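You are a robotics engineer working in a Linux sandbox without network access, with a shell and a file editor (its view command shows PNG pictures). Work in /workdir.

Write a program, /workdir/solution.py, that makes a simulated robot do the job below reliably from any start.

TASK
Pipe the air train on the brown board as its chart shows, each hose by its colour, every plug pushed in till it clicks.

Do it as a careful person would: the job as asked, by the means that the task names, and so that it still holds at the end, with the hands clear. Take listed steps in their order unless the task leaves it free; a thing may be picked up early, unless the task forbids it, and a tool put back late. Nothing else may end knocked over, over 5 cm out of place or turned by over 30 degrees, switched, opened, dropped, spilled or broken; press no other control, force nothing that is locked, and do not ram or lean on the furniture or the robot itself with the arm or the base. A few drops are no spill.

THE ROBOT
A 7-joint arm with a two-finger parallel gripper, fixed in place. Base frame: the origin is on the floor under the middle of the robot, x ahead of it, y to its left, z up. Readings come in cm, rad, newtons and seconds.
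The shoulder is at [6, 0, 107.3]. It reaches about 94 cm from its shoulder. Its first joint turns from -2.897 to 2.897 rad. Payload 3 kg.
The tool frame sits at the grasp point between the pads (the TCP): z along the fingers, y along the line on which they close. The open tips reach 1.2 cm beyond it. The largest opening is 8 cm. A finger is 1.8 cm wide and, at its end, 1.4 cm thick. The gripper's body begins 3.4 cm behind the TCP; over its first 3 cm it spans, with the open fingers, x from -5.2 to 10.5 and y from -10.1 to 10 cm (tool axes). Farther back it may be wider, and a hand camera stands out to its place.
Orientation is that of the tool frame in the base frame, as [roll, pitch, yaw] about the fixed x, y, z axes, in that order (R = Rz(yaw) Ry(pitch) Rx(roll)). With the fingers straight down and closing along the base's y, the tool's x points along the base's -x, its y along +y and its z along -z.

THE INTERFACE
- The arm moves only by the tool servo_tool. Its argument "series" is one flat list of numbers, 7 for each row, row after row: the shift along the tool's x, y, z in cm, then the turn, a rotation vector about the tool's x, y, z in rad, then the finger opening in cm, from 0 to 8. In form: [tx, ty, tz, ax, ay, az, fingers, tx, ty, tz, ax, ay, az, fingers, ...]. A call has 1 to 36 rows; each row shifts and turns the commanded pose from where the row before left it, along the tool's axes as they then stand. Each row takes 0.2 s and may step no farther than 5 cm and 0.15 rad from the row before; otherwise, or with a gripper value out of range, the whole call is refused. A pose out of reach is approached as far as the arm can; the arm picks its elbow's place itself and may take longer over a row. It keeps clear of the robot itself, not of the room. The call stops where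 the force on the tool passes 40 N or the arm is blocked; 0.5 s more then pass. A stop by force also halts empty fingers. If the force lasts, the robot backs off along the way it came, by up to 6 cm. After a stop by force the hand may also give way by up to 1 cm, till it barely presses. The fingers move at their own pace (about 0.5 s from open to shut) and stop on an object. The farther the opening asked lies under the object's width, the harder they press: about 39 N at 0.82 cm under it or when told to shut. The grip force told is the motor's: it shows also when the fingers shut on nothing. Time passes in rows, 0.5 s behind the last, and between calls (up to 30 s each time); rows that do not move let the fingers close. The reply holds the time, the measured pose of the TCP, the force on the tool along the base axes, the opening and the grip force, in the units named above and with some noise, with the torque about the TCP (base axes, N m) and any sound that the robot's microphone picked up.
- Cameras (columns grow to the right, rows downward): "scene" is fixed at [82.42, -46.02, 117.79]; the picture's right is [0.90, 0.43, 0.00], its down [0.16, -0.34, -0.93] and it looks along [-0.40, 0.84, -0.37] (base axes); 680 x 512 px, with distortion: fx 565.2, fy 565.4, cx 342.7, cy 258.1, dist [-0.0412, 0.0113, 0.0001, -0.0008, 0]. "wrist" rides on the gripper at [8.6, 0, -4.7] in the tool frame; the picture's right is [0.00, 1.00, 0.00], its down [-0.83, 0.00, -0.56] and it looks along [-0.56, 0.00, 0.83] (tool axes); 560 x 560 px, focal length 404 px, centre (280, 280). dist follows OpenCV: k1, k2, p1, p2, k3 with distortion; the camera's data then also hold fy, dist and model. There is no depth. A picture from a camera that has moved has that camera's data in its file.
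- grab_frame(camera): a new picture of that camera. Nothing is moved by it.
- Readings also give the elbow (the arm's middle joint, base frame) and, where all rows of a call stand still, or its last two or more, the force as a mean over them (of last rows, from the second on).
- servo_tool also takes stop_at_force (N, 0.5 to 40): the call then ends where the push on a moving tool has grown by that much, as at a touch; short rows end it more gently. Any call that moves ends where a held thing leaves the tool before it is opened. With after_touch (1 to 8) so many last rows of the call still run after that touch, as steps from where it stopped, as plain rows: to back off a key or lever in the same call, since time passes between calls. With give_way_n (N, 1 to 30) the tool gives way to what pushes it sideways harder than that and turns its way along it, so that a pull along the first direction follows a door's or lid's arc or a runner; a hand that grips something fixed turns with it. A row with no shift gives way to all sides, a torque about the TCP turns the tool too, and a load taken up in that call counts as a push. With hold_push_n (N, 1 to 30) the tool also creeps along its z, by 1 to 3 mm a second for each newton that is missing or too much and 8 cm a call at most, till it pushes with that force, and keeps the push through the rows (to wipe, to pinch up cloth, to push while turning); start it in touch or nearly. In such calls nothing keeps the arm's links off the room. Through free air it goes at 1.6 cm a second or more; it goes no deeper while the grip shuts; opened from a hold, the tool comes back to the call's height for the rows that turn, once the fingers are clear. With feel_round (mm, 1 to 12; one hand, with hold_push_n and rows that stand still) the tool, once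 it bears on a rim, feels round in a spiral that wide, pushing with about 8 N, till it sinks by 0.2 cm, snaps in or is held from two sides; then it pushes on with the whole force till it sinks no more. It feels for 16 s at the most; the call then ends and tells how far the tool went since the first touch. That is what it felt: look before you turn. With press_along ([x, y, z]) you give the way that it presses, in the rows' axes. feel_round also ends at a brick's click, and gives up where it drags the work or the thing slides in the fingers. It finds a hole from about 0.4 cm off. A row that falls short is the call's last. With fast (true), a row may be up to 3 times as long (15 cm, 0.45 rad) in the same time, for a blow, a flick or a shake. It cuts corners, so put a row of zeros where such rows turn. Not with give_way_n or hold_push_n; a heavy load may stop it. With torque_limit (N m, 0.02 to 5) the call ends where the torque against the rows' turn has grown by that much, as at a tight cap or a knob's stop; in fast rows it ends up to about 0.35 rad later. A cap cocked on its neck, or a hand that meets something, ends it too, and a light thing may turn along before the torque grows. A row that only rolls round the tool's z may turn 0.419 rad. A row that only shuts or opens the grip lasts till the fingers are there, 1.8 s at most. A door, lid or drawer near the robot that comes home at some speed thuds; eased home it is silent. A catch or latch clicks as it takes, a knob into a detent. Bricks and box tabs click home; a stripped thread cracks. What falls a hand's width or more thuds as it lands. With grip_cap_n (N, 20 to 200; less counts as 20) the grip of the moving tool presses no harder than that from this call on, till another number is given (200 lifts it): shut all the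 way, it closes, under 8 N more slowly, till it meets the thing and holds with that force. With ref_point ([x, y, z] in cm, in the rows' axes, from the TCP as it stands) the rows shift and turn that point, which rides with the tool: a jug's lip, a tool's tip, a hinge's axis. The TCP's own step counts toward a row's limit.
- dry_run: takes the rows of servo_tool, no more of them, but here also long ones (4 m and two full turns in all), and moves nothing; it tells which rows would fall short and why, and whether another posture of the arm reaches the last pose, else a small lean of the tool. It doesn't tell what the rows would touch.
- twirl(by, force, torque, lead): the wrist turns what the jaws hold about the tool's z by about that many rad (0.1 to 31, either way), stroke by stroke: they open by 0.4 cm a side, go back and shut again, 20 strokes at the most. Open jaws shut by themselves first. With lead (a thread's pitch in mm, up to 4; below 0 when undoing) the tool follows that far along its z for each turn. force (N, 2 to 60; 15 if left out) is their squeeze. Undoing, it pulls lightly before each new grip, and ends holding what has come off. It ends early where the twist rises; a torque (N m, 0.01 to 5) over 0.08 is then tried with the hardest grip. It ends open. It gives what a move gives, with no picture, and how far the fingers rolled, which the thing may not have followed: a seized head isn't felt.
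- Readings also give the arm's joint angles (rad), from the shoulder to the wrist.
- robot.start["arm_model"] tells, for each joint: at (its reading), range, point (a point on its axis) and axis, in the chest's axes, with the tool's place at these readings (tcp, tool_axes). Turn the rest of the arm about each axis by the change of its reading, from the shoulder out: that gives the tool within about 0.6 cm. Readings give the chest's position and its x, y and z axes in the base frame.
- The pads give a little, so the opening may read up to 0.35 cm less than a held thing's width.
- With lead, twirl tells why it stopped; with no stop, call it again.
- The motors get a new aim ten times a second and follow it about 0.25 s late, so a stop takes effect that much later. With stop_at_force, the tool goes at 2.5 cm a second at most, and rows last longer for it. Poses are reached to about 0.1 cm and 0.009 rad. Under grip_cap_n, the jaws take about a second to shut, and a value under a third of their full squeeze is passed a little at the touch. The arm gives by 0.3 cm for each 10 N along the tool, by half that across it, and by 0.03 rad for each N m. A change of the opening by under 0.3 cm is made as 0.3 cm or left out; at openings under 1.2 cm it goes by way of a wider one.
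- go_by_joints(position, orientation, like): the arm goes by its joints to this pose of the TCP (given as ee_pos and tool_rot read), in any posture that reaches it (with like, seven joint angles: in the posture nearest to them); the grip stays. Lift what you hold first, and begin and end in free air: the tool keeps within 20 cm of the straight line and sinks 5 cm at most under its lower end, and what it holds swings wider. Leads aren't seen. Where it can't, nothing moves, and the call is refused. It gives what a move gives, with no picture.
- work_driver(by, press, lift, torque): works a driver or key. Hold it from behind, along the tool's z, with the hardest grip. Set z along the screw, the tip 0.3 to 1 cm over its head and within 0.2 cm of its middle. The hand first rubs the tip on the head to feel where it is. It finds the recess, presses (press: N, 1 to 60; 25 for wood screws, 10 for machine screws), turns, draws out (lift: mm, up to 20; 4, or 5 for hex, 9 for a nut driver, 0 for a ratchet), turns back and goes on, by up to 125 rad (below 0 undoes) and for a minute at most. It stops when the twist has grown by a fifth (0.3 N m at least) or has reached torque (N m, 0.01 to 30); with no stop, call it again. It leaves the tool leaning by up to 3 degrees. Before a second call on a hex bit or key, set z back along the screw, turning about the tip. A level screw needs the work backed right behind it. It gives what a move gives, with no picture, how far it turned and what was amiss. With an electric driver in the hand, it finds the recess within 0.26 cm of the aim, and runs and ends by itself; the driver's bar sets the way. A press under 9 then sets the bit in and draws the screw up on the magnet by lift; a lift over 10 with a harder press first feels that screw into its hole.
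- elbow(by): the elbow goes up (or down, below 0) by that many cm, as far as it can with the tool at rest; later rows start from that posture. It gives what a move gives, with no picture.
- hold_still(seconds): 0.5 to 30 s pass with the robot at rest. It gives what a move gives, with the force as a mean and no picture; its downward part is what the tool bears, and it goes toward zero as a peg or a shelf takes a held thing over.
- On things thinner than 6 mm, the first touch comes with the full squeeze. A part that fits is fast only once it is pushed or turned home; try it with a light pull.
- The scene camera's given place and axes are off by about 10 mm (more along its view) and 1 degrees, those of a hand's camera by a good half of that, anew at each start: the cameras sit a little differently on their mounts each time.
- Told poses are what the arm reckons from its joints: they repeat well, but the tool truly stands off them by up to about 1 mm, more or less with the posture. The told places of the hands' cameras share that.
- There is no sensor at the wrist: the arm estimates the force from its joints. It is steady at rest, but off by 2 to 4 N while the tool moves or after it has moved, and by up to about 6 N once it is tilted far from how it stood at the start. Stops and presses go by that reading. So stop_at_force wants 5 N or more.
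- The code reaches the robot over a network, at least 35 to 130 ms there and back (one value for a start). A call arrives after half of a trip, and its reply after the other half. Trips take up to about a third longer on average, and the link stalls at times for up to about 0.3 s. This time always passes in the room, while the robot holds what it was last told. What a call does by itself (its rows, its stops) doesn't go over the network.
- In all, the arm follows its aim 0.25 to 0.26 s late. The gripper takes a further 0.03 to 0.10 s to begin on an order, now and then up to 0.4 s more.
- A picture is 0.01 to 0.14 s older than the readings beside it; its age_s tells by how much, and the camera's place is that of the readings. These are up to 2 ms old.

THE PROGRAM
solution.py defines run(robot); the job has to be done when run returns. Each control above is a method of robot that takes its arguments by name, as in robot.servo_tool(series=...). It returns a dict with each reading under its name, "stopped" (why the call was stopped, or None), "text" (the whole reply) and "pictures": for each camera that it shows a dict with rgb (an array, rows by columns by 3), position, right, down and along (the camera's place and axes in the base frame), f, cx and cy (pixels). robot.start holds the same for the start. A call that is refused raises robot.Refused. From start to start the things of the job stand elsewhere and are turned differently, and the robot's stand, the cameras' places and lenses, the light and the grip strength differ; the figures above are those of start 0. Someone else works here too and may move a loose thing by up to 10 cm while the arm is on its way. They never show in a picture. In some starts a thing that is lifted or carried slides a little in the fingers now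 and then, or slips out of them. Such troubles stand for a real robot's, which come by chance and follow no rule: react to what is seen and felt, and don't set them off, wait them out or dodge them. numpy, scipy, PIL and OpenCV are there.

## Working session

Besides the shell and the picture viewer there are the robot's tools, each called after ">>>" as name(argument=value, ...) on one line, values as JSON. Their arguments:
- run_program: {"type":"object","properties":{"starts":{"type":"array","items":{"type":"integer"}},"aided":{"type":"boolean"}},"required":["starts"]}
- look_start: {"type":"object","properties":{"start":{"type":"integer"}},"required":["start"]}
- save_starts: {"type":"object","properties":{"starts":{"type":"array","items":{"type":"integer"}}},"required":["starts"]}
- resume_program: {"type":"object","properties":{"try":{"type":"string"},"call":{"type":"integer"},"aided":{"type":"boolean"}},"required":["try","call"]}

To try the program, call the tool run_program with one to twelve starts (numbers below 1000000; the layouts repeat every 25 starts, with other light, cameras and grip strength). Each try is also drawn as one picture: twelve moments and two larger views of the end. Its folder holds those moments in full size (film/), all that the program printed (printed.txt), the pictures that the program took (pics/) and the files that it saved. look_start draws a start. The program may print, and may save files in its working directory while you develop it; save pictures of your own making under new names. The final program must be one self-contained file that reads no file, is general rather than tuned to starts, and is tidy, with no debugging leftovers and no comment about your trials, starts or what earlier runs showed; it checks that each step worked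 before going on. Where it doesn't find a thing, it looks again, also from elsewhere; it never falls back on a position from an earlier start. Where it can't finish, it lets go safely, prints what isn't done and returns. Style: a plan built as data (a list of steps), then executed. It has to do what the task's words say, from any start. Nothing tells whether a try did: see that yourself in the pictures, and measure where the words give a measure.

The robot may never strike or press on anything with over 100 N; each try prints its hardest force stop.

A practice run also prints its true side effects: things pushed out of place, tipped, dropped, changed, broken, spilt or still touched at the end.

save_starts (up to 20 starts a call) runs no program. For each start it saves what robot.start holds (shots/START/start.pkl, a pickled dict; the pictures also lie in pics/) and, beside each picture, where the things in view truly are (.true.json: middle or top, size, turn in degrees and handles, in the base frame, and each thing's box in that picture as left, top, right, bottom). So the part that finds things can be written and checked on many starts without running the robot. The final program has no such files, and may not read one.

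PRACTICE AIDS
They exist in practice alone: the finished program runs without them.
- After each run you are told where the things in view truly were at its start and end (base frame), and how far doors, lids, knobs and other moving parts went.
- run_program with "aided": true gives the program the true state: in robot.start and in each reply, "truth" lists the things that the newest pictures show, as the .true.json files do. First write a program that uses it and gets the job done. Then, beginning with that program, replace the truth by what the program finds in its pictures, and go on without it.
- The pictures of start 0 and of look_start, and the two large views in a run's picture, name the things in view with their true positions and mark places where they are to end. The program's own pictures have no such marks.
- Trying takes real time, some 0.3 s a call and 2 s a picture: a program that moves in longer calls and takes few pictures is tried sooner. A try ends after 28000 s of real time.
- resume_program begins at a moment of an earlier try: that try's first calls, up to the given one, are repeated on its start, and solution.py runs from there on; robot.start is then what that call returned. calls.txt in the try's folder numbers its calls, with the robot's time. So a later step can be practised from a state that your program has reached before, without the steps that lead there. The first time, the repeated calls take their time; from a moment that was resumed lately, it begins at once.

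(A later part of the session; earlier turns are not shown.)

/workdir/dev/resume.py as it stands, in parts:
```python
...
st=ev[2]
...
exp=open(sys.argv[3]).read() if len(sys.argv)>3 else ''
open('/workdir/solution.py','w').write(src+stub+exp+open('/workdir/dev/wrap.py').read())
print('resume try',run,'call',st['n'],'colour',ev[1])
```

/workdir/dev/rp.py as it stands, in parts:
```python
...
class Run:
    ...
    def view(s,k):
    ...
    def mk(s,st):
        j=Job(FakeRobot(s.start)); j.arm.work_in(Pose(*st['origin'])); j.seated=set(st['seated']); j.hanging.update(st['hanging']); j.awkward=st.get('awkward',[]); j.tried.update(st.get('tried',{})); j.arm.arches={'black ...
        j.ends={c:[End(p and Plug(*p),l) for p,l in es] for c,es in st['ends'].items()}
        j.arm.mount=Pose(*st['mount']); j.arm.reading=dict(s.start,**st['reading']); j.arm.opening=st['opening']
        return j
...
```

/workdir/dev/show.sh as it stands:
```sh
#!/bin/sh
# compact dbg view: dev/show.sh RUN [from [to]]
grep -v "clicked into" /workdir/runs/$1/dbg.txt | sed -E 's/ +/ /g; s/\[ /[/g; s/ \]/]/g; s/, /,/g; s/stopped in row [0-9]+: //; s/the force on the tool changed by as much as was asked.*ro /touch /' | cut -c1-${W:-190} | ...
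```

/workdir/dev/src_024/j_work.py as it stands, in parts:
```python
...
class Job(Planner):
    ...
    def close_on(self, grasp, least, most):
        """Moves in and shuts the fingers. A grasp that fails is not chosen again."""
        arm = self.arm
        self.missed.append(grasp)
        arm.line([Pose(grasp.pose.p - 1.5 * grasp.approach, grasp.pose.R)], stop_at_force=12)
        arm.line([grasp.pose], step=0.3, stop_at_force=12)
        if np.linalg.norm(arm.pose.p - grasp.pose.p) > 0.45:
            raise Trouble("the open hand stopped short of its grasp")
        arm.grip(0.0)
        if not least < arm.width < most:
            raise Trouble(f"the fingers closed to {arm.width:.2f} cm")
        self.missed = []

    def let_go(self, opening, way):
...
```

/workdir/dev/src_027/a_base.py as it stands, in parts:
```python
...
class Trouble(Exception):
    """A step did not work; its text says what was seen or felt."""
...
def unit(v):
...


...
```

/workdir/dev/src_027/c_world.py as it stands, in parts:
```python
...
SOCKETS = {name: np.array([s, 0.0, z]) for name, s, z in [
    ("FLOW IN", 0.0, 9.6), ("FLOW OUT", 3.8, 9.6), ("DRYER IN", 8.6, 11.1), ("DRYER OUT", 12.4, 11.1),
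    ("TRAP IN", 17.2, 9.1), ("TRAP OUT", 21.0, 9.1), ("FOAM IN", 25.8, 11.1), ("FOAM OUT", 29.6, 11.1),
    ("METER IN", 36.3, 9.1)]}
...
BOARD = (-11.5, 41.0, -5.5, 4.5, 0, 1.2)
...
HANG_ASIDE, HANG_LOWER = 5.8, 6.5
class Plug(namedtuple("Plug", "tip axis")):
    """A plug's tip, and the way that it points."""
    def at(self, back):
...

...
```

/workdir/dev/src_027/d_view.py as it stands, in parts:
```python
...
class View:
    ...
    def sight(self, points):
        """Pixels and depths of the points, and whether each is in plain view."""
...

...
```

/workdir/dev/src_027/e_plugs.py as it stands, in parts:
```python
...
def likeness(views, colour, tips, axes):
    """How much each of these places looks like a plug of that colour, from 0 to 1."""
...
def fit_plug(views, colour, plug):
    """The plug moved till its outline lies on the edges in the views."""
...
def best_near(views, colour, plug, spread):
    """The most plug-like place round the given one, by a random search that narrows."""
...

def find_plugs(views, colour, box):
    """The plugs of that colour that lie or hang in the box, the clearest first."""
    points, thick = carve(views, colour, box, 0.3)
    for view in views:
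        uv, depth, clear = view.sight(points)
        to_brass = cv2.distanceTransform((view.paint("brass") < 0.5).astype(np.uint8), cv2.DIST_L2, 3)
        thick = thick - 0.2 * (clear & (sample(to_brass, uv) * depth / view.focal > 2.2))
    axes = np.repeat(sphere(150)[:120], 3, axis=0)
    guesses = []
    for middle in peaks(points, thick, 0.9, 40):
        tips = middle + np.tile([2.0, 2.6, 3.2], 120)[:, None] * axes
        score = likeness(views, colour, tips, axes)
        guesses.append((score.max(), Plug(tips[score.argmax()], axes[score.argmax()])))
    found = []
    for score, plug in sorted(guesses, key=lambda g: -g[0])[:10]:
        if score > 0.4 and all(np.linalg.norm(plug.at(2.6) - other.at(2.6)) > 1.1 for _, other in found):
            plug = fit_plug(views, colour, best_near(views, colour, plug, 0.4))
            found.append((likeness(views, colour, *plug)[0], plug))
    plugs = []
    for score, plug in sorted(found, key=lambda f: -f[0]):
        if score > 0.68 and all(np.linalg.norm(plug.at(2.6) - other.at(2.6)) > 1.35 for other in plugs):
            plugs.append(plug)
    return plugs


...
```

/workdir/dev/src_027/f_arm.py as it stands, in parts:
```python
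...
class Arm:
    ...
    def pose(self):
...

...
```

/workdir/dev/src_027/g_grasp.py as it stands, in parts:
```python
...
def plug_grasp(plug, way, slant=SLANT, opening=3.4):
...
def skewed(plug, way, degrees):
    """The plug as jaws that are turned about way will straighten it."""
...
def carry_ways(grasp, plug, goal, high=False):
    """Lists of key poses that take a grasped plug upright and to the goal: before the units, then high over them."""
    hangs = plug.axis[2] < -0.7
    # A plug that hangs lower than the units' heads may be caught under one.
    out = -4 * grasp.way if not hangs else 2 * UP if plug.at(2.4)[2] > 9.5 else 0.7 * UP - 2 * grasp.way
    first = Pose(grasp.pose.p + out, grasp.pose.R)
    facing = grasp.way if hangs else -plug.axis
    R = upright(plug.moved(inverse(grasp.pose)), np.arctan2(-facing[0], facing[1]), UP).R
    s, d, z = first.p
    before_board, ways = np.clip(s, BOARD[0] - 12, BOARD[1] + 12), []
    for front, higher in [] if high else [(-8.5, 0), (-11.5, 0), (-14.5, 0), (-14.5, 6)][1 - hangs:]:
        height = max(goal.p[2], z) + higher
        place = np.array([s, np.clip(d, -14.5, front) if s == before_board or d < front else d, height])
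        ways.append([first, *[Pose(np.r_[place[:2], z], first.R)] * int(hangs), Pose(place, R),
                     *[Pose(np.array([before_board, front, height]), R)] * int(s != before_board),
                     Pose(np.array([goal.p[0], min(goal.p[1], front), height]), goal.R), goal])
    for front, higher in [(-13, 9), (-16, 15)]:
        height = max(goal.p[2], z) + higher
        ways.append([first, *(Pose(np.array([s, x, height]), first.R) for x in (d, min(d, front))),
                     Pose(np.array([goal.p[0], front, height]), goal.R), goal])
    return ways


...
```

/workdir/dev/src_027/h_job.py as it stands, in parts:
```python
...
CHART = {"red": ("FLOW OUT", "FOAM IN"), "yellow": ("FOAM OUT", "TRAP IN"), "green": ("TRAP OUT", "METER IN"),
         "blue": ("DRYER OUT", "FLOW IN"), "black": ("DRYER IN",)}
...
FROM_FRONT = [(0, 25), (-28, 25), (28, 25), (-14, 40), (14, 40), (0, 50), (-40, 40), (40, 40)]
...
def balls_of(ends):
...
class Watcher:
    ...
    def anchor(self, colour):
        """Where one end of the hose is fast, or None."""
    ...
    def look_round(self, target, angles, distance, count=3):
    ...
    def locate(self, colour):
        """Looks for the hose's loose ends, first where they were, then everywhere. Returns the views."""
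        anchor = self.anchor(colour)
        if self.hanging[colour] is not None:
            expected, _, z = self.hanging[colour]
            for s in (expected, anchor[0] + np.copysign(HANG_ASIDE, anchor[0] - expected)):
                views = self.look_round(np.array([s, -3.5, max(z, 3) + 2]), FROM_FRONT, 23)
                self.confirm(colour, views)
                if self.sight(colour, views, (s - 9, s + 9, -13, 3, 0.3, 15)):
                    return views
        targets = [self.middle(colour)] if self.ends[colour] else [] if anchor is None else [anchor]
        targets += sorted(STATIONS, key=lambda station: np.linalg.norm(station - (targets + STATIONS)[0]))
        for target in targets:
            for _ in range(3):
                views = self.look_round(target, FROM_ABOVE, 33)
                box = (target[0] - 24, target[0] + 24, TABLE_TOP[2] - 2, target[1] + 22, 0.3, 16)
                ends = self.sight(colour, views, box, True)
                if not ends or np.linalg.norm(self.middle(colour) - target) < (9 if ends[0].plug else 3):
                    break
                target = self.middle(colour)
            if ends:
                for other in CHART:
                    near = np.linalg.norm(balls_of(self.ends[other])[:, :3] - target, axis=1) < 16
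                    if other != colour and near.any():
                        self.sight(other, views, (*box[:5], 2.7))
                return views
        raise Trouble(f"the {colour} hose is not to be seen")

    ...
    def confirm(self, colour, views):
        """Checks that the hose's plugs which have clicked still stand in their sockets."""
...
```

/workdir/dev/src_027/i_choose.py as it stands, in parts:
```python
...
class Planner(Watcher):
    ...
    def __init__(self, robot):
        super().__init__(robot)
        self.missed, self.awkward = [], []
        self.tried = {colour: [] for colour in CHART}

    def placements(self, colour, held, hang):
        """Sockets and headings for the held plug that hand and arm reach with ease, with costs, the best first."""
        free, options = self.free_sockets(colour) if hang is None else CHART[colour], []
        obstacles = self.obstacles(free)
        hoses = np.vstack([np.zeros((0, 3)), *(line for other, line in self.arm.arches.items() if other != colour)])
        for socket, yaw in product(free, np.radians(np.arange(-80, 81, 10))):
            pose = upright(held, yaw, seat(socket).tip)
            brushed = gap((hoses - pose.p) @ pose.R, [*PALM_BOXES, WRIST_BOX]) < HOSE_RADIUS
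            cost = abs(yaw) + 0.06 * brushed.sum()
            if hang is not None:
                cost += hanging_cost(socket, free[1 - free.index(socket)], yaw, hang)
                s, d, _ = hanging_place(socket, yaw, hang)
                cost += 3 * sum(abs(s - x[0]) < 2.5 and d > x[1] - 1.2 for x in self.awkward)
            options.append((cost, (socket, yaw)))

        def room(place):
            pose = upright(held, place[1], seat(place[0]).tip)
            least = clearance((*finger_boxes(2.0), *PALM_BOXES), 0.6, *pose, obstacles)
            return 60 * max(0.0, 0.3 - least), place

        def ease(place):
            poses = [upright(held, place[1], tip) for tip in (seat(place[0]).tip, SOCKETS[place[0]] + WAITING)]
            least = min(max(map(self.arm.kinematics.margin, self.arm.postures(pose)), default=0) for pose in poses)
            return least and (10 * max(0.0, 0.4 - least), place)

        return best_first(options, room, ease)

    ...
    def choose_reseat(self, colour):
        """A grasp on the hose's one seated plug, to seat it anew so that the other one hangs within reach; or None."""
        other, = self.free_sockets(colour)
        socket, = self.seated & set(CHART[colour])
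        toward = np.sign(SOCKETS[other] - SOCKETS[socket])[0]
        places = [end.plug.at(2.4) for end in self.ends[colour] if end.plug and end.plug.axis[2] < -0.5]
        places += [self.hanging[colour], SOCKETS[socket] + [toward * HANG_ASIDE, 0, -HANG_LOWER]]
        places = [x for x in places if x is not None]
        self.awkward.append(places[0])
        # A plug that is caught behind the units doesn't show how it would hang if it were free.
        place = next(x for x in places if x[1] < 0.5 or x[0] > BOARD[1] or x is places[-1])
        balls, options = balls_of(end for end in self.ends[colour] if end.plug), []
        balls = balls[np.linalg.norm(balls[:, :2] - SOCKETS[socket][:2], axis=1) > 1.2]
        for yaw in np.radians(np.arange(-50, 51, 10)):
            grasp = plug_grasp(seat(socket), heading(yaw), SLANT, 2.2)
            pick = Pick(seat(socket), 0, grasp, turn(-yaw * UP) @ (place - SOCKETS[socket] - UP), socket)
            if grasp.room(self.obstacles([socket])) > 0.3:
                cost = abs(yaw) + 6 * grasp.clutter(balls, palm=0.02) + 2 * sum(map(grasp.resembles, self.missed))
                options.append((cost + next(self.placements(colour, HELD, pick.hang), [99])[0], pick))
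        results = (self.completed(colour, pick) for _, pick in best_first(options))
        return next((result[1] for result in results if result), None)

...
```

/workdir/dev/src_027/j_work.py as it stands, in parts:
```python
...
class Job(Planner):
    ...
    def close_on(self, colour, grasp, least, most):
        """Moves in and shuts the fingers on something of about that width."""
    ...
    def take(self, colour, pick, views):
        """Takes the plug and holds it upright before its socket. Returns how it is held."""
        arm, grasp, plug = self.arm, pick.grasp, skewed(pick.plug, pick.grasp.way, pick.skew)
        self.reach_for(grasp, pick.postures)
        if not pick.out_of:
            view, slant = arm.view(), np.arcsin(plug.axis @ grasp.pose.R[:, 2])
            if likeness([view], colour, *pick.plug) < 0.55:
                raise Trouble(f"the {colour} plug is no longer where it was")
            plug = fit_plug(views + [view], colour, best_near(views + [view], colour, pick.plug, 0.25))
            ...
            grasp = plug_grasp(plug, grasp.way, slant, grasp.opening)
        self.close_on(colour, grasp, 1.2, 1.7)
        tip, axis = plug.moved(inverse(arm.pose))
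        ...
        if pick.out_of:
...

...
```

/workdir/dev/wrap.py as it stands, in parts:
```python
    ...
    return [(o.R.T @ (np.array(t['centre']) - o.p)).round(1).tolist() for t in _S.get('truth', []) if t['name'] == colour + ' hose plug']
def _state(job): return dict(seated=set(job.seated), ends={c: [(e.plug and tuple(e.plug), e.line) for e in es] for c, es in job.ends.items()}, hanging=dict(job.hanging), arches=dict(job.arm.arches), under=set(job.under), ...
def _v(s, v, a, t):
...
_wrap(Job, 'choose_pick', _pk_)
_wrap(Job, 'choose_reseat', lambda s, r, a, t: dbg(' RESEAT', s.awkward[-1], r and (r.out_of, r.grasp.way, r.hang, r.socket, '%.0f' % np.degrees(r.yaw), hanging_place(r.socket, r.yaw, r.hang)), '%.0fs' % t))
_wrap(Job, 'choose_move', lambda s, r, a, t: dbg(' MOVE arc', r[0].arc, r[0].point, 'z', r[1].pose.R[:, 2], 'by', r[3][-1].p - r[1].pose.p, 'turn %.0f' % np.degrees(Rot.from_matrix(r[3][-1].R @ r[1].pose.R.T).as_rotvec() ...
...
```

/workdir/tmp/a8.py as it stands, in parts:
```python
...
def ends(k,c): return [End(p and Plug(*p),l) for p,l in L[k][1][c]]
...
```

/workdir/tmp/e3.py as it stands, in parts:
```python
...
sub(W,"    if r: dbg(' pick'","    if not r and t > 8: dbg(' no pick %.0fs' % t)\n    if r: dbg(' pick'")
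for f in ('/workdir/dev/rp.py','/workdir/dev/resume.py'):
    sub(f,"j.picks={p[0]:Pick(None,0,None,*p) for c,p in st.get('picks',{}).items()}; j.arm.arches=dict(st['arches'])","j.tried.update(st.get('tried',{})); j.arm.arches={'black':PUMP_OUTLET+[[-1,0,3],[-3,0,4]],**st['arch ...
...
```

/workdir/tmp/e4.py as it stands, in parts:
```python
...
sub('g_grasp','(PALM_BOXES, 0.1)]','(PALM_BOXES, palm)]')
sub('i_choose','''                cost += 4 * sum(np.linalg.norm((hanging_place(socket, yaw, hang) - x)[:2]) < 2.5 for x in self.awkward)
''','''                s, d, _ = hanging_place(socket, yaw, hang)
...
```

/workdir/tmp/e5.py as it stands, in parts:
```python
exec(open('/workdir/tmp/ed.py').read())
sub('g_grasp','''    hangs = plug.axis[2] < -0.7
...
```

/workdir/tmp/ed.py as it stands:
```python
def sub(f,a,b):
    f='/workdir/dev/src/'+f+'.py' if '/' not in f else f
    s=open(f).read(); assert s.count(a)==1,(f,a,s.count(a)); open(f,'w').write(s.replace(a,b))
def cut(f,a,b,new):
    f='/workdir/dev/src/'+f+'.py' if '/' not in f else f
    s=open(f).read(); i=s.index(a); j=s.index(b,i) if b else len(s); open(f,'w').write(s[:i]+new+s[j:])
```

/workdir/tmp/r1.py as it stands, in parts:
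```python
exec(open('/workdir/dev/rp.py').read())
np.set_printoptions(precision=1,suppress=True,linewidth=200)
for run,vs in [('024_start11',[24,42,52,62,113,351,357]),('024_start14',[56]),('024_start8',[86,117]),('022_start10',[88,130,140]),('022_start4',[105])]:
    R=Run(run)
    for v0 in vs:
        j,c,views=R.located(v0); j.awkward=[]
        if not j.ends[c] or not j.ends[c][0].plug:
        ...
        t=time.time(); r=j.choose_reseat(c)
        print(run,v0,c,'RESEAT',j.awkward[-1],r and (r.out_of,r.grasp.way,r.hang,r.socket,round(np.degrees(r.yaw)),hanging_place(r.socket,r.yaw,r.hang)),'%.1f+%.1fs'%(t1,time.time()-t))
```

```bash
cd /workdir && cat > tmp/e6.py <<'E'
exec(open('/workdir/tmp/ed.py').read())
# A: a hanging plug may swing
sub('e_plugs','def find_plugs(','''def last_look(views, view, colour, plug):
    """The plug as one more view shows it, or None if it is gone. One that hangs may have swung aside."""
    if likeness([view], colour, *plug) > 0.55:
        return fit_plug(views + [view], colour, best_near(views + [view], colour, plug, 0.25))
    tips = plug.tip + np.outer(np.linspace(-1.2, 1.2, 25), unit(np.cross(plug.axis, plug.tip - view.camera.p)))
    scores = likeness([view], colour, tips, np.tile(plug.axis, (25, 1)))
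    return Plug(tips[scores.argmax()], plug.axis) if plug.axis[2] < -0.7 and scores.max() > 0.55 else None


def find_plugs(''')
cut('j_work','            view, slant = arm.view()','        self.close_on(colour, grasp, 1.2','''            if not (seen := last_look(views, arm.view(), colour, pick.plug)):
                raise Trouble(f"the {colour} plug is no longer where it was")
            plug, slant = skewed(seen, grasp.way, pick.skew), np.arcsin(plug.axis @ grasp.pose.R[:, 2])
            grasp = plug_grasp(plug, grasp.way, slant, grasp.opening)
''')
# B: caught partners
sub('i_choose','''        self.missed, self.awkward = [], []
        self.tried = {colour: [] for colour in CHART}''','''        self.missed = []
        self.tried, self.awkward = ({colour: [] for colour in CHART} for _ in range(2))''')
sub('i_choose','for x in self.awkward)','for x in self.awkward[colour])')
cut('i_choose','        places = [end.plug.at(2.4) for end','        balls, options = balls_of(end','''        usual = SOCKETS[socket] + [toward * HANG_ASIDE, 0, -HANG_LOWER]
        place = usual if self.hanging[colour] is None else self.hanging[colour]
        self.awkward[colour].append(place)
        for seen in (end.plug.at(2.4) for end in self.ends[colour] if end.plug and end.plug.axis[2] < -0.5):
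            # A plug that is caught on or behind the units doesn't show how it would hang if it were free.
            if seen[2] < SOCKETS[socket][2] - 1 and (seen[1] < 0.5 or seen[0] > BOARD[1]):
                place = self.awkward[colour][-1] = seen
''')
cut('h_job','            expected, _, z = self.hanging','        targets = [self.middle','''            expected, _, z = self.hanging[colour]
            opposite, z = anchor[0] + np.copysign(HANG_ASIDE, anchor[0] - expected), max(z, 3) + 2
            for s, z, distance, reach in [(expected, z, 23, 9), (opposite, z, 23, 9), (anchor[0], 14, 38, 22)]:
                views = self.look_round(np.array([s, -3.5, z]), FROM_FRONT, distance)
                self.confirm(colour, views)
                if self.sight(colour, views, (s - reach, s + reach, -13, 3, 0.3, z + 12)):
                    return views
''')
# C
sub('g_grasp','for front, higher in [(-13, 9), (-16, 15)]:','for front, higher in [(-9, 7), (-13, 9), (-16, 15)][not high:]:')
W='/workdir/dev/wrap.py'
sub(W,"awkward=list(job.awkward)","awkward2={c: list(x) for c, x in job.awkward.items()}")
sub(W,"s.awkward[-1]","s.awkward[a[0]][-1]")
for f in ('/workdir/dev/rp.py','/workdir/dev/resume.py'):
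    sub(f,"j.awkward=st.get('awkward',[])","j.awkward.update(st.get('awkward2',{}))")
s=open('/workdir/tmp/r1.py').read().replace('j.awkward=[]','pass').replace('j.awkward[-1]','j.awkward[c][-1]').replace("('022_start4',[105])","('027_start32',[74,93,88]),('027_start10',[24])").replace("('024_start11',[24,42,52,62,113,351,357]),","");open('/workdir/tmp/r1.py','w').write(s)
E
python tmp/e6.py && dev/build.sh && python tmp/r1.py; for s in 26 30 34 11 12 38; do W=190 dev/show.sh 027_start$s | grep -v refused | grep  "MOVE\|RESEAT\|>>\| ! \|stands" | sed "s/array//g; s/^/$s /"; done
```

```text
1929 solution.py
024_start14 56 green RESEAT [31.1 -3.   3.6] ('METER IN', array([-0.2,  1. ,  0. ]), array([-5.7, -2.1, -6.5]), 'METER IN', 50, array([33.5, -5.3,  3.6])) 1.1+0.7s
024_start8 86 blue RESEAT [ 8.7 -3.4  5.5] ('DRYER OUT', array([0.3, 0.9, 0. ]), array([-2.3, -4.4, -6.6]), 'DRYER OUT', 10, array([10.8, -4.7,  5.5])) 0.0+1.3s
024_start8 117 blue RESEAT [ 6.  -3.1  2.8] ('DRYER OUT', array([0.2, 1. , 0. ]), array([-5.8, -4.1, -9.3]), 'DRYER OUT', 10, array([ 7.3, -4.9,  2.8])) 0.0+1.3s
022_start10 88 blue PICK [ 7.1 -2.7  6.1] [-0.   1.   0.2] FLOW IN -10 room 0.24 0.6s
022_start10 130 blue RESEAT [ 6.5 -2.7  3.3] ('DRYER OUT', array([0.2, 1. , 0. ]), array([-5.3, -3.7, -8.8]), 'DRYER OUT', 20, array([ 8.4, -5.1,  3.3])) 1.0+1.8s
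022_start10 140 blue RESEAT [16.6 -2.6  3.2] ('DRYER OUT', array([-0.3,  0.9,  0. ]), array([ 3.1, -3.9, -8.9]), 'FLOW IN', -10, array([ 2.4, -4.3,  1.7])) 1.2+3.4s
027_start32 74 blue RESEAT [18.5 -1.9  8.1] ('DRYER OUT', array([0.3, 0.9, 0. ]), array([ 6.4,  0.3, -4. ]), 'DRYER OUT', -40, array([17.9, -3.3,  8.1])) 1.0+2.9s
027_start32 93 blue RESEAT [17.2 -3.2  4.6] ('DRYER OUT', array([0.3, 0.9, 0. ]), array([ 5.6, -1.4, -7.5]), 'FLOW IN', -20, array([ 5. , -3. ,  3.1])) 0.9+2.8s
027_start32 88 blue RESEAT [ 1.2  1.6 10.8] ('FLOW IN', array([0., 1., 0.]), array([1.2, 1.6, 0.2]), 'DRYER OUT', 0, array([13.6,  1.6, 12.3])) 0.3+1.0s
027_start10 24 red RESEAT [31.3 -2.6  5.2] ('FOAM IN', array([0., 1., 0.]), array([ 5.5, -2.6, -6.9]), 'FOAM IN', -40, array([28.9, -5.2,  5.2])) 0.8+2.2s
26 [723 #520 v95] >> all nine plugs are in
30 [409 #312 v62] MOVE arc 39 [48.96 -1.21 0.81] z [-0.15 0.42 -0.9] by [6.79 -13.38 0.] turn 0 top 6 4s
30 [684 #513 v100] >> all nine plugs are in
34 [679 #496 v95] >> all nine plugs are in
11 [188 #123 v27] RESEAT [30.63 -3.17 6.26] ('FOAM IN',([-0.34,0.94,0.]),([3.45,-4.63,-5.84]),'FOAM IN','-40',([26.07,-5.77,6.26])) 2s
11 [206 #132 v27] ! servo_tool ['heard: pop'] [-0.4,-0.3,-3.0] w 1.44
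11 [439 #295 v53] MOVE arc -2 [53.72 3.25 0.72] z [0.03 0.43 -0.9] by [4.98 -13.38 0.] turn 12 top 6 3s
11 [850 #580 v104] >> all nine plugs are in
12 [311 #225 v48] MOVE arc -2 [50.17 -1.71 1.22] z [-0.22 0.18 -0.96] by [-27.89 -13.39 -0.12] turn 39 top 35 4s
12 [708 #507 v99] >> all nine plugs are in
38 [340 #242 v48] MOVE arc -2 [50.86 -0.8 0.94] z [0.06 0.47 -0.88] by [-0.69 -13.98 0.] turn 0 top 6 2s
38 [358 #253 v49] ! servo_tool [] touch [-1.7,0.3,0.4] w 1.4
38 [715 #516 v99] >> all nine plugs are in
```

>>> run_program(starts=[25,27,28,29,33,35,36,37,39,57,56,51], aided=true)

```text
start 25: the program ran to its end; ended at 770 s after 575 calls; force stops 0; side effects: none; picture: runs/028_start25/film.png
truly, at the start (base frame, cm): blue air hose middle [80.5, 24.2, 74.5]; blue hose plug middle [71.1, 16.7, 74.8], turned 25.0 degrees; blue hose plug middle [69.5, 22.2, 74.7], turned -93.0 degrees; red air hose middle [25.3, 37.2, 74.4]; red hose plug middle [35.7, 31.5, 74.7], turned 43.0 degrees; red hose plug middle [32.0, 28.3, 74.7], turned 42.0 degrees; yellow air hose middle [50.7, 21.1, 74.4]; yellow hose plug middle [39.4, 24.6, 74.7], turned -125.0 degrees; yellow hose plug middle [42.4, 28.4, 74.7], turned -127.0 degrees; green air hose middle [73.0, 17.6, 75.2]; green hose plug middle [72.5, 6.1, 74.8], turned -1.0 degrees; green hose plug middle [68.9, 8.0, 74.9], turned -17.0 degrees; black air hose middle [23.8, 64.0, 76.9]; black hose plug middle [12.1, 59.5, 74.7], turned -55.0 degrees
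truly, at the end (base frame, cm): blue air hose middle [39.4, 47.4, 96.2]; blue hose plug middle [43.9, 41.7, 86.2], turned 94.0 degrees; blue hose plug middle [35.2, 50.5, 84.6], turned 92.0 degrees; red air hose middle [46.9, 41.4, 94.9]; red hose plug middle [53.5, 32.3, 86.2], turned 96.0 degrees; red hose plug middle [37.9, 47.8, 84.6], turned 69.0 degrees; yellow air hose middle [51.3, 35.0, 95.9]; yellow hose plug middle [56.1, 29.6, 86.1], turned 95.0 degrees; yellow hose plug middle [47.4, 38.3, 84.2], turned 92.0 degrees; green air hose middle [55.7, 31.7, 93.5]; green hose plug middle [60.9, 24.9, 84.1], turned -134.0 degrees; green hose plug middle [50.0, 35.6, 84.1], turned 166.0 degrees; black air hose middle [34.1, 52.7, 92.6]; black hose plug middle [41.3, 44.4, 86.1], turned 49.0 degrees
all nine plugs are in

start 27: the program ran to its end; ended at 766 s after 555 calls; force stops 0; side effects: none; picture: runs/028_start27/film.png
truly, at the start (base frame, cm): blue air hose middle [84.5, 12.9, 74.4]; blue hose plug middle [74.7, 6.1, 74.7], turned -93.0 degrees; blue hose plug middle [73.5, 10.9, 74.7], turned -73.0 degrees; red air hose middle [29.4, 37.3, 74.4]; red hose plug middle [39.1, 30.6, 74.7], turned 37.0 degrees; red hose plug middle [35.1, 27.8, 74.7], turned 36.0 degrees; yellow air hose middle [52.2, 18.8, 74.4]; yellow hose plug middle [40.6, 21.1, 74.7], turned -120.0 degrees; yellow hose plug middle [43.2, 25.2, 74.7], turned -121.0 degrees; green air hose middle [73.9, 7.6, 75.2]; green hose plug middle [69.1, -1.9, 74.7], turned -41.0 degrees; green hose plug middle [65.0, 0.5, 74.7], turned -28.0 degrees; black air hose middle [29.3, 58.9, 77.0]; black hose plug middle [15.4, 59.0, 74.7], turned -58.0 degrees
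truly, at the end (base frame, cm): blue air hose middle [47.1, 41.9, 94.0]; blue hose plug middle [51.0, 34.7, 86.1], turned 83.0 degrees; blue hose plug middle [42.3, 43.4, 84.6], turned -107.0 degrees; red air hose middle [54.1, 34.2, 94.4]; red hose plug middle [45.0, 40.7, 84.6], turned -10.0 degrees; red hose plug middle [60.5, 25.2, 86.2], turned -11.0 degrees; yellow air hose middle [58.3, 27.9, 95.9]; yellow hose plug middle [63.2, 22.5, 86.1], turned 94.0 degrees; yellow hose plug middle [54.5, 31.2, 84.1], turned 97.0 degrees; green air hose middle [61.5, 21.5, 92.7]; green hose plug middle [57.1, 28.5, 84.1], turned 27.0 degrees; green hose plug middle [67.9, 17.8, 84.1], turned 40.0 degrees; black air hose middle [44.7, 45.4, 90.6]; black hose plug middle [48.3, 37.3, 86.1], turned 45.0 degrees
all nine plugs are in

start 28: the program ran to its end; ended at 704 s after 515 calls; force stops 0; side effects: none; picture: runs/028_start28/film.png
truly, at the start (base frame, cm): blue air hose middle [65.6, 38.8, 74.4]; blue hose plug middle [62.1, 27.5, 74.7], turned -35.0 degrees; blue hose plug middle [58.3, 30.4, 74.7], turned -37.0 degrees; red air hose middle [14.6, 56.4, 74.4]; red hose plug middle [25.5, 51.7, 74.7], turned 49.0 degrees; red hose plug middle [22.2, 48.2, 74.7], turned 48.0 degrees; yellow air hose middle [41.3, 31.8, 74.4]; yellow hose plug middle [31.4, 38.4, 74.7], turned -142.0 degrees; yellow hose plug middle [35.4, 41.2, 74.7], turned -143.0 degrees; green air hose middle [65.7, 25.7, 74.4]; green hose plug middle [59.7, 15.5, 74.7], turned -49.0 degrees; green hose plug middle [56.6, 19.3, 74.7], turned -50.0 degrees; black air hose middle [14.8, 77.1, 76.9]; black hose plug middle [2.7, 70.7, 74.7], turned -57.0 degrees
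truly, at the end (base frame, cm): blue air hose middle [32.0, 61.3, 96.2]; blue hose plug middle [36.9, 55.9, 86.1], turned 93.0 degrees; blue hose plug middle [28.2, 64.6, 84.6], turned 91.0 degrees; red air hose middle [39.8, 55.6, 94.8]; red hose plug middle [46.4, 46.4, 86.2], turned 94.0 degrees; red hose plug middle [30.9, 61.9, 84.6], turned 81.0 degrees; yellow air hose middle [44.2, 49.2, 95.9]; yellow hose plug middle [49.1, 43.7, 86.1], turned 94.0 degrees; yellow hose plug middle [40.4, 52.5, 84.1], turned 95.0 degrees; green air hose middle [48.2, 44.8, 94.2]; green hose plug middle [53.8, 39.0, 84.1], turned 94.0 degrees; green hose plug middle [43.0, 49.7, 84.2], turned 77.0 degrees; black air hose middle [23.4, 65.0, 91.9]; black hose plug middle [34.2, 58.6, 86.1], turned 46.0 degrees
all nine plugs are in

start 29: the program ran to its end; ended at 964 s after 692 calls; force stops 1, the hardest at 44 N; side effects: none; picture: runs/028_start29/film.png
truly, at the start (base frame, cm): blue air hose middle [66.5, 9.2, 74.6]; blue hose plug middle [56.6, 2.5, 74.8], turned -49.0 degrees; blue hose plug middle [55.7, 7.5, 74.8], turned -68.0 degrees; red air hose middle [21.4, 43.4, 74.4]; red hose plug middle [28.2, 33.5, 74.7], turned 5.0 degrees; red hose plug middle [23.4, 32.7, 74.7], turned 10.0 degrees; yellow air hose middle [44.5, 21.1, 74.4]; yellow hose plug middle [33.5, 25.2, 74.7], turned -129.0 degrees; yellow hose plug middle [36.5, 29.0, 74.7], turned -133.0 degrees; green air hose middle [70.6, 2.4, 75.0]; green hose plug middle [68.4, -8.6, 75.0], turned 154.0 degrees; green hose plug middle [66.6, -7.6, 74.8], turned 159.0 degrees; black air hose middle [18.2, 59.2, 76.9]; black hose plug middle [5.2, 53.3, 74.7], turned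 -68.0 degrees; air train chart middle [49.0, 56.8, 87.3], turned -37.0 degrees
truly, at the end (base frame, cm): blue air hose middle [35.6, 42.2, 96.3]; blue hose plug middle [31.7, 47.0, 84.6], turned -104.0 degrees; blue hose plug middle [40.4, 38.2, 86.2], turned -107.0 degrees; red air hose middle [42.0, 37.4, 95.1]; red hose plug middle [49.9, 28.8, 86.1], turned 93.0 degrees; red hose plug middle [34.4, 44.2, 84.6], turned 106.0 degrees; yellow air hose middle [48.1, 31.6, 95.9]; yellow hose plug middle [52.6, 26.1, 86.1], turned 92.0 degrees; yellow hose plug middle [43.9, 34.8, 84.1], turned 100.0 degrees; green air hose middle [52.7, 27.1, 93.9]; green hose plug middle [46.6, 32.1, 84.1], turned -42.0 degrees; green hose plug middle [57.3, 21.3, 84.1], turned 47.0 degrees; black air hose middle [26.6, 46.9, 91.4]; black hose plug middle [37.7, 40.9, 86.1], turned 48.0 degrees
pipe the red hose: the arm finds no clear way to its next pose | pipe the red hose: a move ended early (the force on the tool passed its limit at 44 N (the readings are from after the stop); the commanded pose is now the measured one) | all nine plugs are in

start 33: the program ran to its end; ended at 776 s after 557 calls; force stops 0; side effects: none; picture: runs/028_start33/film.png
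truly, at the start (base frame, cm): blue air hose middle [60.2, 15.4, 74.5]; blue hose plug middle [48.4, 14.6, 74.8], turned 12.0 degrees; blue hose plug middle [50.0, 12.1, 74.8], turned 5.0 degrees; red air hose middle [20.0, 43.9, 74.4]; red hose plug middle [30.8, 39.1, 74.7], turned 48.0 degrees; red hose plug middle [27.4, 35.6, 74.7], turned 47.0 degrees; yellow air hose middle [47.5, 23.6, 74.4]; yellow hose plug middle [37.7, 30.3, 74.7], turned -143.0 degrees; yellow hose plug middle [41.6, 33.1, 74.7], turned -144.0 degrees; green air hose middle [70.1, 11.8, 74.4]; green hose plug middle [67.6, 0.5, 74.7], turned -32.0 degrees; green hose plug middle [65.8, 1.9, 74.7], turned -20.0 degrees; black air hose middle [21.4, 64.3, 76.9]; black hose plug middle [7.1, 61.5, 74.7], turned -65.0 degrees
truly, at the end (base frame, cm): blue air hose middle [39.5, 46.2, 96.3]; blue hose plug middle [35.2, 50.5, 84.6], turned -93.0 degrees; blue hose plug middle [44.0, 41.7, 86.1], turned -102.0 degrees; red air hose middle [45.9, 41.2, 95.1]; red hose plug middle [53.4, 32.3, 86.1], turned 96.0 degrees; red hose plug middle [37.9, 47.8, 84.6], turned 66.0 degrees; yellow air hose middle [51.1, 34.9, 95.9]; yellow hose plug middle [56.1, 29.6, 86.1], turned 93.0 degrees; yellow hose plug middle [47.4, 38.3, 84.1], turned 101.0 degrees; green air hose middle [55.4, 30.8, 94.8]; green hose plug middle [60.9, 24.8, 84.1], turned 96.0 degrees; green hose plug middle [50.1, 35.6, 84.1], turned 90.0 degrees; black air hose middle [33.1, 52.3, 93.0]; black hose plug middle [41.3, 44.4, 86.1], turned 46.0 degrees
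all nine plugs are in

start 35: the program ran to its end; ended at 1205 s after 863 calls; force stops 0; side effects: none; picture: runs/028_start35/film.png
truly, at the start (base frame, cm): blue air hose middle [69.2, 18.7, 74.4]; blue hose plug middle [61.9, 9.4, 74.7], turned -57.0 degrees; blue hose plug middle [59.4, 13.6, 74.8], turned -158.0 degrees; red air hose middle [21.3, 40.1, 74.4]; red hose plug middle [31.3, 33.8, 74.7], turned 40.0 degrees; red hose plug middle [27.4, 30.8, 74.7], turned 39.0 degrees; yellow air hose middle [51.2, 14.7, 74.4]; yellow hose plug middle [40.7, 17.6, 74.7], turned -108.0 degrees; yellow hose plug middle [42.5, 22.2, 74.7], turned -149.0 degrees; green air hose middle [66.5, 7.6, 74.4]; green hose plug middle [61.5, -3.2, 74.7], turned -44.0 degrees; green hose plug middle [58.1, 0.3, 74.7], turned -45.0 degrees; black air hose middle [18.7, 60.8, 76.9]; black hose plug middle [4.9, 57.9, 74.7], turned -66.0 degrees
truly, at the end (base frame, cm): blue air hose middle [35.7, 43.8, 96.2]; blue hose plug middle [40.4, 38.2, 86.2], turned 95.0 degrees; blue hose plug middle [31.7, 46.9, 84.6], turned 80.0 degrees; red air hose middle [43.6, 38.0, 94.3]; red hose plug middle [34.4, 44.3, 84.6], turned -50.0 degrees; red hose plug middle [49.9, 28.8, 86.1], turned -4.0 degrees; yellow air hose middle [48.4, 32.1, 94.6]; yellow hose plug middle [43.9, 34.7, 84.1], turned 39.0 degrees; yellow hose plug middle [52.6, 26.1, 86.1], turned 47.0 degrees; green air hose middle [51.8, 27.4, 94.5]; green hose plug middle [57.3, 21.3, 84.1], turned 93.0 degrees; green hose plug middle [46.5, 32.0, 84.1], turned 76.0 degrees; black air hose middle [30.1, 48.9, 92.9]; black hose plug middle [37.7, 40.9, 86.1], turned 53.0 degrees
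check the red hose: the red plug doesn't stand in FLOW OUT | all nine plugs are in

start 36: the program ran to its end; ended at 1434 s after 1042 calls; force stops 1, the hardest at 40 N; side effects: none; picture: runs/028_start36/film.png
truly, at the start (base frame, cm): blue air hose middle [67.1, 16.5, 74.4]; blue hose plug middle [59.6, 7.3, 74.7], turned -57.0 degrees; blue hose plug middle [57.2, 11.5, 74.7], turned -59.0 degrees; red air hose middle [20.2, 43.7, 74.4]; red hose plug middle [29.8, 36.8, 74.7], turned 36.0 degrees; red hose plug middle [25.7, 34.1, 74.7], turned 35.0 degrees; yellow air hose middle [44.2, 21.6, 74.4]; yellow hose plug middle [33.3, 25.5, 74.7], turned -125.0 degrees; yellow hose plug middle [36.2, 29.5, 74.7], turned -131.0 degrees; green air hose middle [81.5, 16.2, 74.4]; green hose plug middle [74.2, 6.9, 74.7], turned -56.0 degrees; green hose plug middle [71.7, 11.0, 74.7], turned -57.0 degrees; black air hose middle [18.0, 62.4, 77.0]; black hose plug middle [4.1, 61.9, 74.7], turned -52.0 degrees
truly, at the end (base frame, cm): blue air hose middle [36.4, 44.3, 96.1]; blue hose plug middle [40.4, 38.2, 86.2], turned 95.0 degrees; blue hose plug middle [31.7, 46.9, 84.6], turned 81.0 degrees; red air hose middle [43.8, 37.6, 94.2]; red hose plug middle [34.4, 44.2, 84.6], turned 8.0 degrees; red hose plug middle [49.9, 28.8, 86.2], turned -27.0 degrees; yellow air hose middle [49.0, 32.3, 95.4]; yellow hose plug middle [43.9, 34.8, 84.1], turned 107.0 degrees; yellow hose plug middle [52.6, 26.1, 86.1], turned 105.0 degrees; green air hose middle [52.1, 27.6, 94.3]; green hose plug middle [57.3, 21.3, 84.1], turned 125.0 degrees; green hose plug middle [46.5, 32.1, 84.1], turned 76.0 degrees; black air hose middle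 [30.6, 49.1, 92.9]; black hose plug middle [37.7, 40.9, 86.1], turned 48.0 degrees
pipe the yellow hose: its second plug stays out of the hand's reach | pipe the green hose: the open hand stopped short of its grasp | pipe the black hose: the hand can't bring the black hose to a better place | pipe the black hose: the black plug is no longer where it was | all nine plugs are in

start 37: the program ran to its end; ended at 899 s after 651 calls; force stops 3, the hardest at 48 N; side effects: none; picture: runs/028_start37/film.png
truly, at the start (base frame, cm): blue air hose middle [79.8, 28.2, 74.6]; blue hose plug middle [80.1, 17.0, 75.5], turned 110.0 degrees; blue hose plug middle [74.0, 19.2, 74.9], turned 51.0 degrees; red air hose middle [35.3, 47.5, 74.4]; red hose plug middle [44.7, 40.3, 74.7], turned 34.0 degrees; red hose plug middle [40.6, 37.7, 74.7], turned 33.0 degrees; yellow air hose middle [64.3, 21.2, 74.4]; yellow hose plug middle [54.1, 27.3, 74.7], turned -140.0 degrees; yellow hose plug middle [57.9, 30.3, 74.7], turned -140.0 degrees; green air hose middle [82.3, 15.8, 74.4]; green hose plug middle [83.2, 4.2, 74.7], turned -12.0 degrees; green hose plug middle [78.2, 5.2, 74.7], turned -24.0 degrees; black air hose middle [33.6, 67.8, 76.9]
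truly, at the end (base frame, cm): blue air hose middle [52.5, 48.1, 94.2]; blue hose plug middle [54.6, 45.3, 86.1], turned 176.0 degrees; blue hose plug middle [45.9, 54.0, 84.6], turned -133.0 degrees; red air hose middle [57.2, 43.9, 94.2]; red hose plug middle [48.5, 51.3, 84.6], turned -29.0 degrees; red hose plug middle [64.0, 35.8, 86.1], turned -14.0 degrees; yellow air hose middle [60.3, 40.0, 95.2]; yellow hose plug middle [66.7, 33.1, 86.1], turned 84.0 degrees; yellow hose plug middle [58.0, 41.9, 84.1], turned 95.0 degrees; green air hose middle [67.5, 35.2, 93.5]; green hose plug middle [60.7, 39.1, 84.1], turned -46.0 degrees; green hose plug middle [71.5, 28.4, 84.1], turned 44.0 degrees; black air hose middle [44.6, 55.9, 92.7]; black hose plug middle [51.9, 47.9, 86.1], turned 28.0 degrees
pipe the blue hose: a move ended early (the force on the tool passed its limit at 40 N (the readings are from after the stop); the commanded pose is now the measured one) | check the yellow hose: the yellow plug doesn't stand in FOAM OUT | all nine plugs are in

start 39: the program ran to its end; ended at 840 s after 613 calls; force stops 0; side effects: none; picture: runs/028_start39/film.png
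truly, at the start (base frame, cm): blue air hose middle [67.8, 23.3, 74.7]; blue hose plug middle [62.4, 12.7, 74.8], turned 142.0 degrees; blue hose plug middle [58.8, 16.7, 74.8], turned 139.0 degrees; red air hose middle [20.7, 40.4, 74.4]; red hose plug middle [32.0, 36.7, 74.7], turned 54.0 degrees; red hose plug middle [28.9, 32.9, 74.7], turned 53.0 degrees; yellow air hose middle [45.5, 24.3, 74.4]; yellow hose plug middle [34.5, 28.8, 74.7], turned -130.0 degrees; yellow hose plug middle [37.8, 32.3, 74.7], turned -131.0 degrees; green air hose middle [75.9, 27.9, 74.5]; green hose plug middle [77.6, 15.9, 74.7], turned -16.0 degrees; green hose plug middle [70.9, 17.8, 74.8], turned 77.0 degrees; black air hose middle [18.2, 66.6, 76.9]; black hose plug middle [6.4, 60.3, 74.7], turned -53.0 degrees
truly, at the end (base frame, cm): blue air hose middle [35.5, 49.8, 96.3]; blue hose plug middle [31.7, 54.0, 84.6], turned -161.0 degrees; blue hose plug middle [40.4, 45.3, 86.2], turned -176.0 degrees; red air hose middle [43.3, 44.9, 94.9]; red hose plug middle [49.9, 35.8, 86.2], turned 96.0 degrees; red hose plug middle [34.4, 51.3, 84.6], turned 66.0 degrees; yellow air hose middle [47.7, 38.5, 95.9]; yellow hose plug middle [52.6, 33.1, 86.1], turned 94.0 degrees; yellow hose plug middle [43.9, 41.9, 84.2], turned 97.0 degrees; green air hose middle [51.8, 34.4, 94.2]; green hose plug middle [57.3, 28.4, 84.1], turned 127.0 degrees; green hose plug middle [46.5, 39.1, 84.2], turned 104.0 degrees; black air hose middle [28.7, 55.5, 92.8]; black hose plug middle [37.7, 48.0, 86.1], turned 48.0 degrees
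all nine plugs are in

start 57: the program ran to its end; ended at 739 s after 550 calls; force stops 0; side effects: none; picture: runs/028_start57/film.png
truly, at the start (base frame, cm): blue air hose middle [80.5, 16.8, 74.6]; blue hose plug middle [71.3, 9.3, 74.8], turned 28.0 degrees; blue hose plug middle [70.0, 13.6, 74.8], turned 29.0 degrees; red air hose middle [28.3, 45.0, 74.4]; red hose plug middle [35.8, 35.5, 74.7], turned 3.0 degrees; red hose plug middle [31.0, 34.9, 74.7], turned 8.0 degrees; yellow air hose middle [45.5, 18.4, 74.4]; yellow hose plug middle [35.9, 25.4, 74.7], turned -145.0 degrees; yellow hose plug middle [40.0, 28.1, 74.7], turned -145.0 degrees; green air hose middle [77.5, 12.0, 74.7]; green hose plug middle [77.3, 0.2, 74.8], turned -11.0 degrees; green hose plug middle [72.4, 2.0, 74.8], turned -17.0 degrees; black air hose middle [24.3, 60.5, 77.0]; black hose plug middle [10.2, 56.8, 74.7], turned -59.0 degrees
truly, at the end (base frame, cm): blue air hose middle [43.0, 43.9, 96.2]; blue hose plug middle [47.5, 38.2, 86.1], turned 93.0 degrees; blue hose plug middle [38.8, 47.0, 84.6], turned 90.0 degrees; red air hose middle [50.8, 37.6, 94.6]; red hose plug middle [41.5, 44.2, 84.6], turned -57.0 degrees; red hose plug middle [57.0, 28.8, 86.2], turned -53.0 degrees; yellow air hose middle [54.8, 31.5, 95.9]; yellow hose plug middle [59.7, 26.1, 86.1], turned 95.0 degrees; yellow hose plug middle [51.0, 34.8, 84.2], turned 97.0 degrees; green air hose middle [59.0, 27.2, 94.8]; green hose plug middle [64.4, 21.3, 84.1], turned 92.0 degrees; green hose plug middle [53.6, 32.1, 84.1], turned 88.0 degrees; black air hose middle [36.9, 49.1, 93.0]; black hose plug middle [44.8, 40.9, 86.1], turned 49.0 degrees
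all nine plugs are in

start 56: the program ran to its end; ended at 938 s after 671 calls; force stops 0; side effects: none; picture: runs/028_start56/film.png
truly, at the start (base frame, cm): blue air hose middle [75.1, 15.5, 74.4]; blue hose plug middle [72.6, 4.6, 74.8], turned -95.0 degrees; blue hose plug middle [68.2, 6.4, 74.8], turned -101.0 degrees; red air hose middle [31.5, 33.8, 74.4]; red hose plug middle [40.8, 26.4, 74.7], turned 34.0 degrees; red hose plug middle [36.6, 23.9, 74.7], turned 32.0 degrees; yellow air hose middle [62.5, 7.6, 74.4]; yellow hose plug middle [53.1, 13.1, 74.7], turned -122.0 degrees; yellow hose plug middle [56.0, 17.1, 74.7], turned 116.0 degrees; green air hose middle [79.1, 7.6, 74.4]; green hose plug middle [80.1, -4.2, 74.7], turned -14.0 degrees; green hose plug middle [75.4, -2.8, 74.7], turned -13.0 degrees; black air hose middle [30.1, 56.8, 76.9]; black hose plug middle [18.0, 52.1, 74.7], turned -56.0 degrees; air train chart middle [58.4, 57.4, 87.3], turned -46.0 degrees
truly, at the end (base frame, cm): blue air hose middle [45.1, 39.4, 96.0]; blue hose plug middle [42.3, 43.4, 84.6], turned -91.0 degrees; blue hose plug middle [51.0, 34.7, 86.1], turned -85.0 degrees; red air hose middle [54.6, 34.8, 94.4]; red hose plug middle [60.6, 25.2, 86.2], turned 95.0 degrees; red hose plug middle [45.0, 40.7, 84.6], turned 76.0 degrees; yellow air hose middle [61.1, 28.6, 95.4]; yellow hose plug middle [63.2, 22.5, 86.1], turned 95.0 degrees; yellow hose plug middle [54.5, 31.2, 84.2], turned 102.0 degrees; green air hose middle [62.9, 25.1, 94.1]; green hose plug middle [67.9, 17.8, 84.1], turned 128.0 degrees; green hose plug middle [57.1, 28.5, 84.1], turned 68.0 degrees; black air hose middle [40.0, 44.9, 92.9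]; black hose plug middle [48.3, 37.4, 86.1], turned 46.0 degrees
all nine plugs are in

start 51: the program ran to its end; ended at 692 s after 519 calls; force stops 0; side effects: none; picture: runs/028_start51/film.png
truly, at the start (base frame, cm): blue air hose middle [69.4, 10.8, 74.4]; blue hose plug middle [61.3, 1.9, 74.7], turned -63.0 degrees; blue hose plug middle [59.4, 6.4, 74.7], turned -59.0 degrees; red air hose middle [20.3, 52.0, 74.4]; red hose plug middle [29.2, 44.2, 74.7], turned 31.0 degrees; red hose plug middle [24.9, 41.9, 74.7], turned 30.0 degrees; yellow air hose middle [45.7, 27.4, 74.4]; yellow hose plug middle [34.9, 30.9, 74.7], turned -118.0 degrees; yellow hose plug middle [37.3, 35.1, 74.7], turned -129.0 degrees; green air hose middle [71.6, 14.2, 74.9]; green hose plug middle [69.9, 2.1, 74.8], turned 69.0 degrees; green hose plug middle [64.1, 5.9, 74.8], turned 61.0 degrees; black air hose middle [21.0, 64.0, 76.9]; black hose plug middle [7.5, 59.9, 74.7], turned -56.0 degrees; air train chart middle [59.8, 64.2, 87.3], turned -47.0 degrees
truly, at the end (base frame, cm): blue air hose middle [39.1, 47.2, 96.3]; blue hose plug middle [43.9, 41.7, 86.3], turned 95.0 degrees; blue hose plug middle [35.2, 50.5, 84.6], turned 95.0 degrees; red air hose middle [47.4, 41.2, 94.2]; red hose plug middle [38.0, 47.8, 84.6], turned -11.0 degrees; red hose plug middle [53.5, 32.3, 86.2], turned -3.0 degrees; yellow air hose middle [52.8, 35.3, 95.8]; yellow hose plug middle [56.1, 29.6, 86.1], turned 91.0 degrees; yellow hose plug middle [47.4, 38.3, 84.2], turned 102.0 degrees; green air hose middle [55.8, 31.7, 94.3]; green hose plug middle [60.9, 24.9, 84.1], turned 95.0 degrees; green hose plug middle [50.0, 35.6, 84.1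], turned 70.0 degrees; black air hose middle [33.2, 52.4, 93.0]; black hose plug middle [41.2, 44.4, 86.1], turned 47.0 degrees
all nine plugs are in
```

```bash
cd /workdir && cp -r dev/src dev/src_028 && ls && wc -l dev/src/* && cat dev/build.sh && ls dev
```

```text
__pycache__
dev
pics
runs
shots
solution.py
start0
tmp
   75 dev/src/a_base.py
  117 dev/src/b_kin.py
  115 dev/src/c_world.py
  190 dev/src/d_view.py
  325 dev/src/e_plugs.py
  210 dev/src/f_arm.py
  131 dev/src/g_grasp.py
  181 dev/src/h_job.py
  267 dev/src/i_choose.py
  227 dev/src/j_work.py
 1838 total
#!/bin/sh
cd /workdir; cat dev/src/[a-z]_*.py > solution.py; [ "$1" = final ] || cat dev/wrap.py >> solution.py; python3 -m py_compile solution.py && wc -l solution.py
base0.py
build.sh
c1.py
e1.py
e10.py
e2.py
e3.py
e4.py
e5.py
e6.py
e7.py
e8.py
e9.py
exp.sh
k1.py
kin0.py
ld.py
ld2.py
mont.py
resume.py
rp.py
show.sh
src
src_016
src_018
src_020
src_022
src_024
src_026
src_027
src_028
t1.py
t2.py
t3.py
t4.py
t5.py
t6.py
t7.py
t8.py
v1.py
v2.py
v3.py
v4.py
vis0.py
wrap.py
x1.py
```

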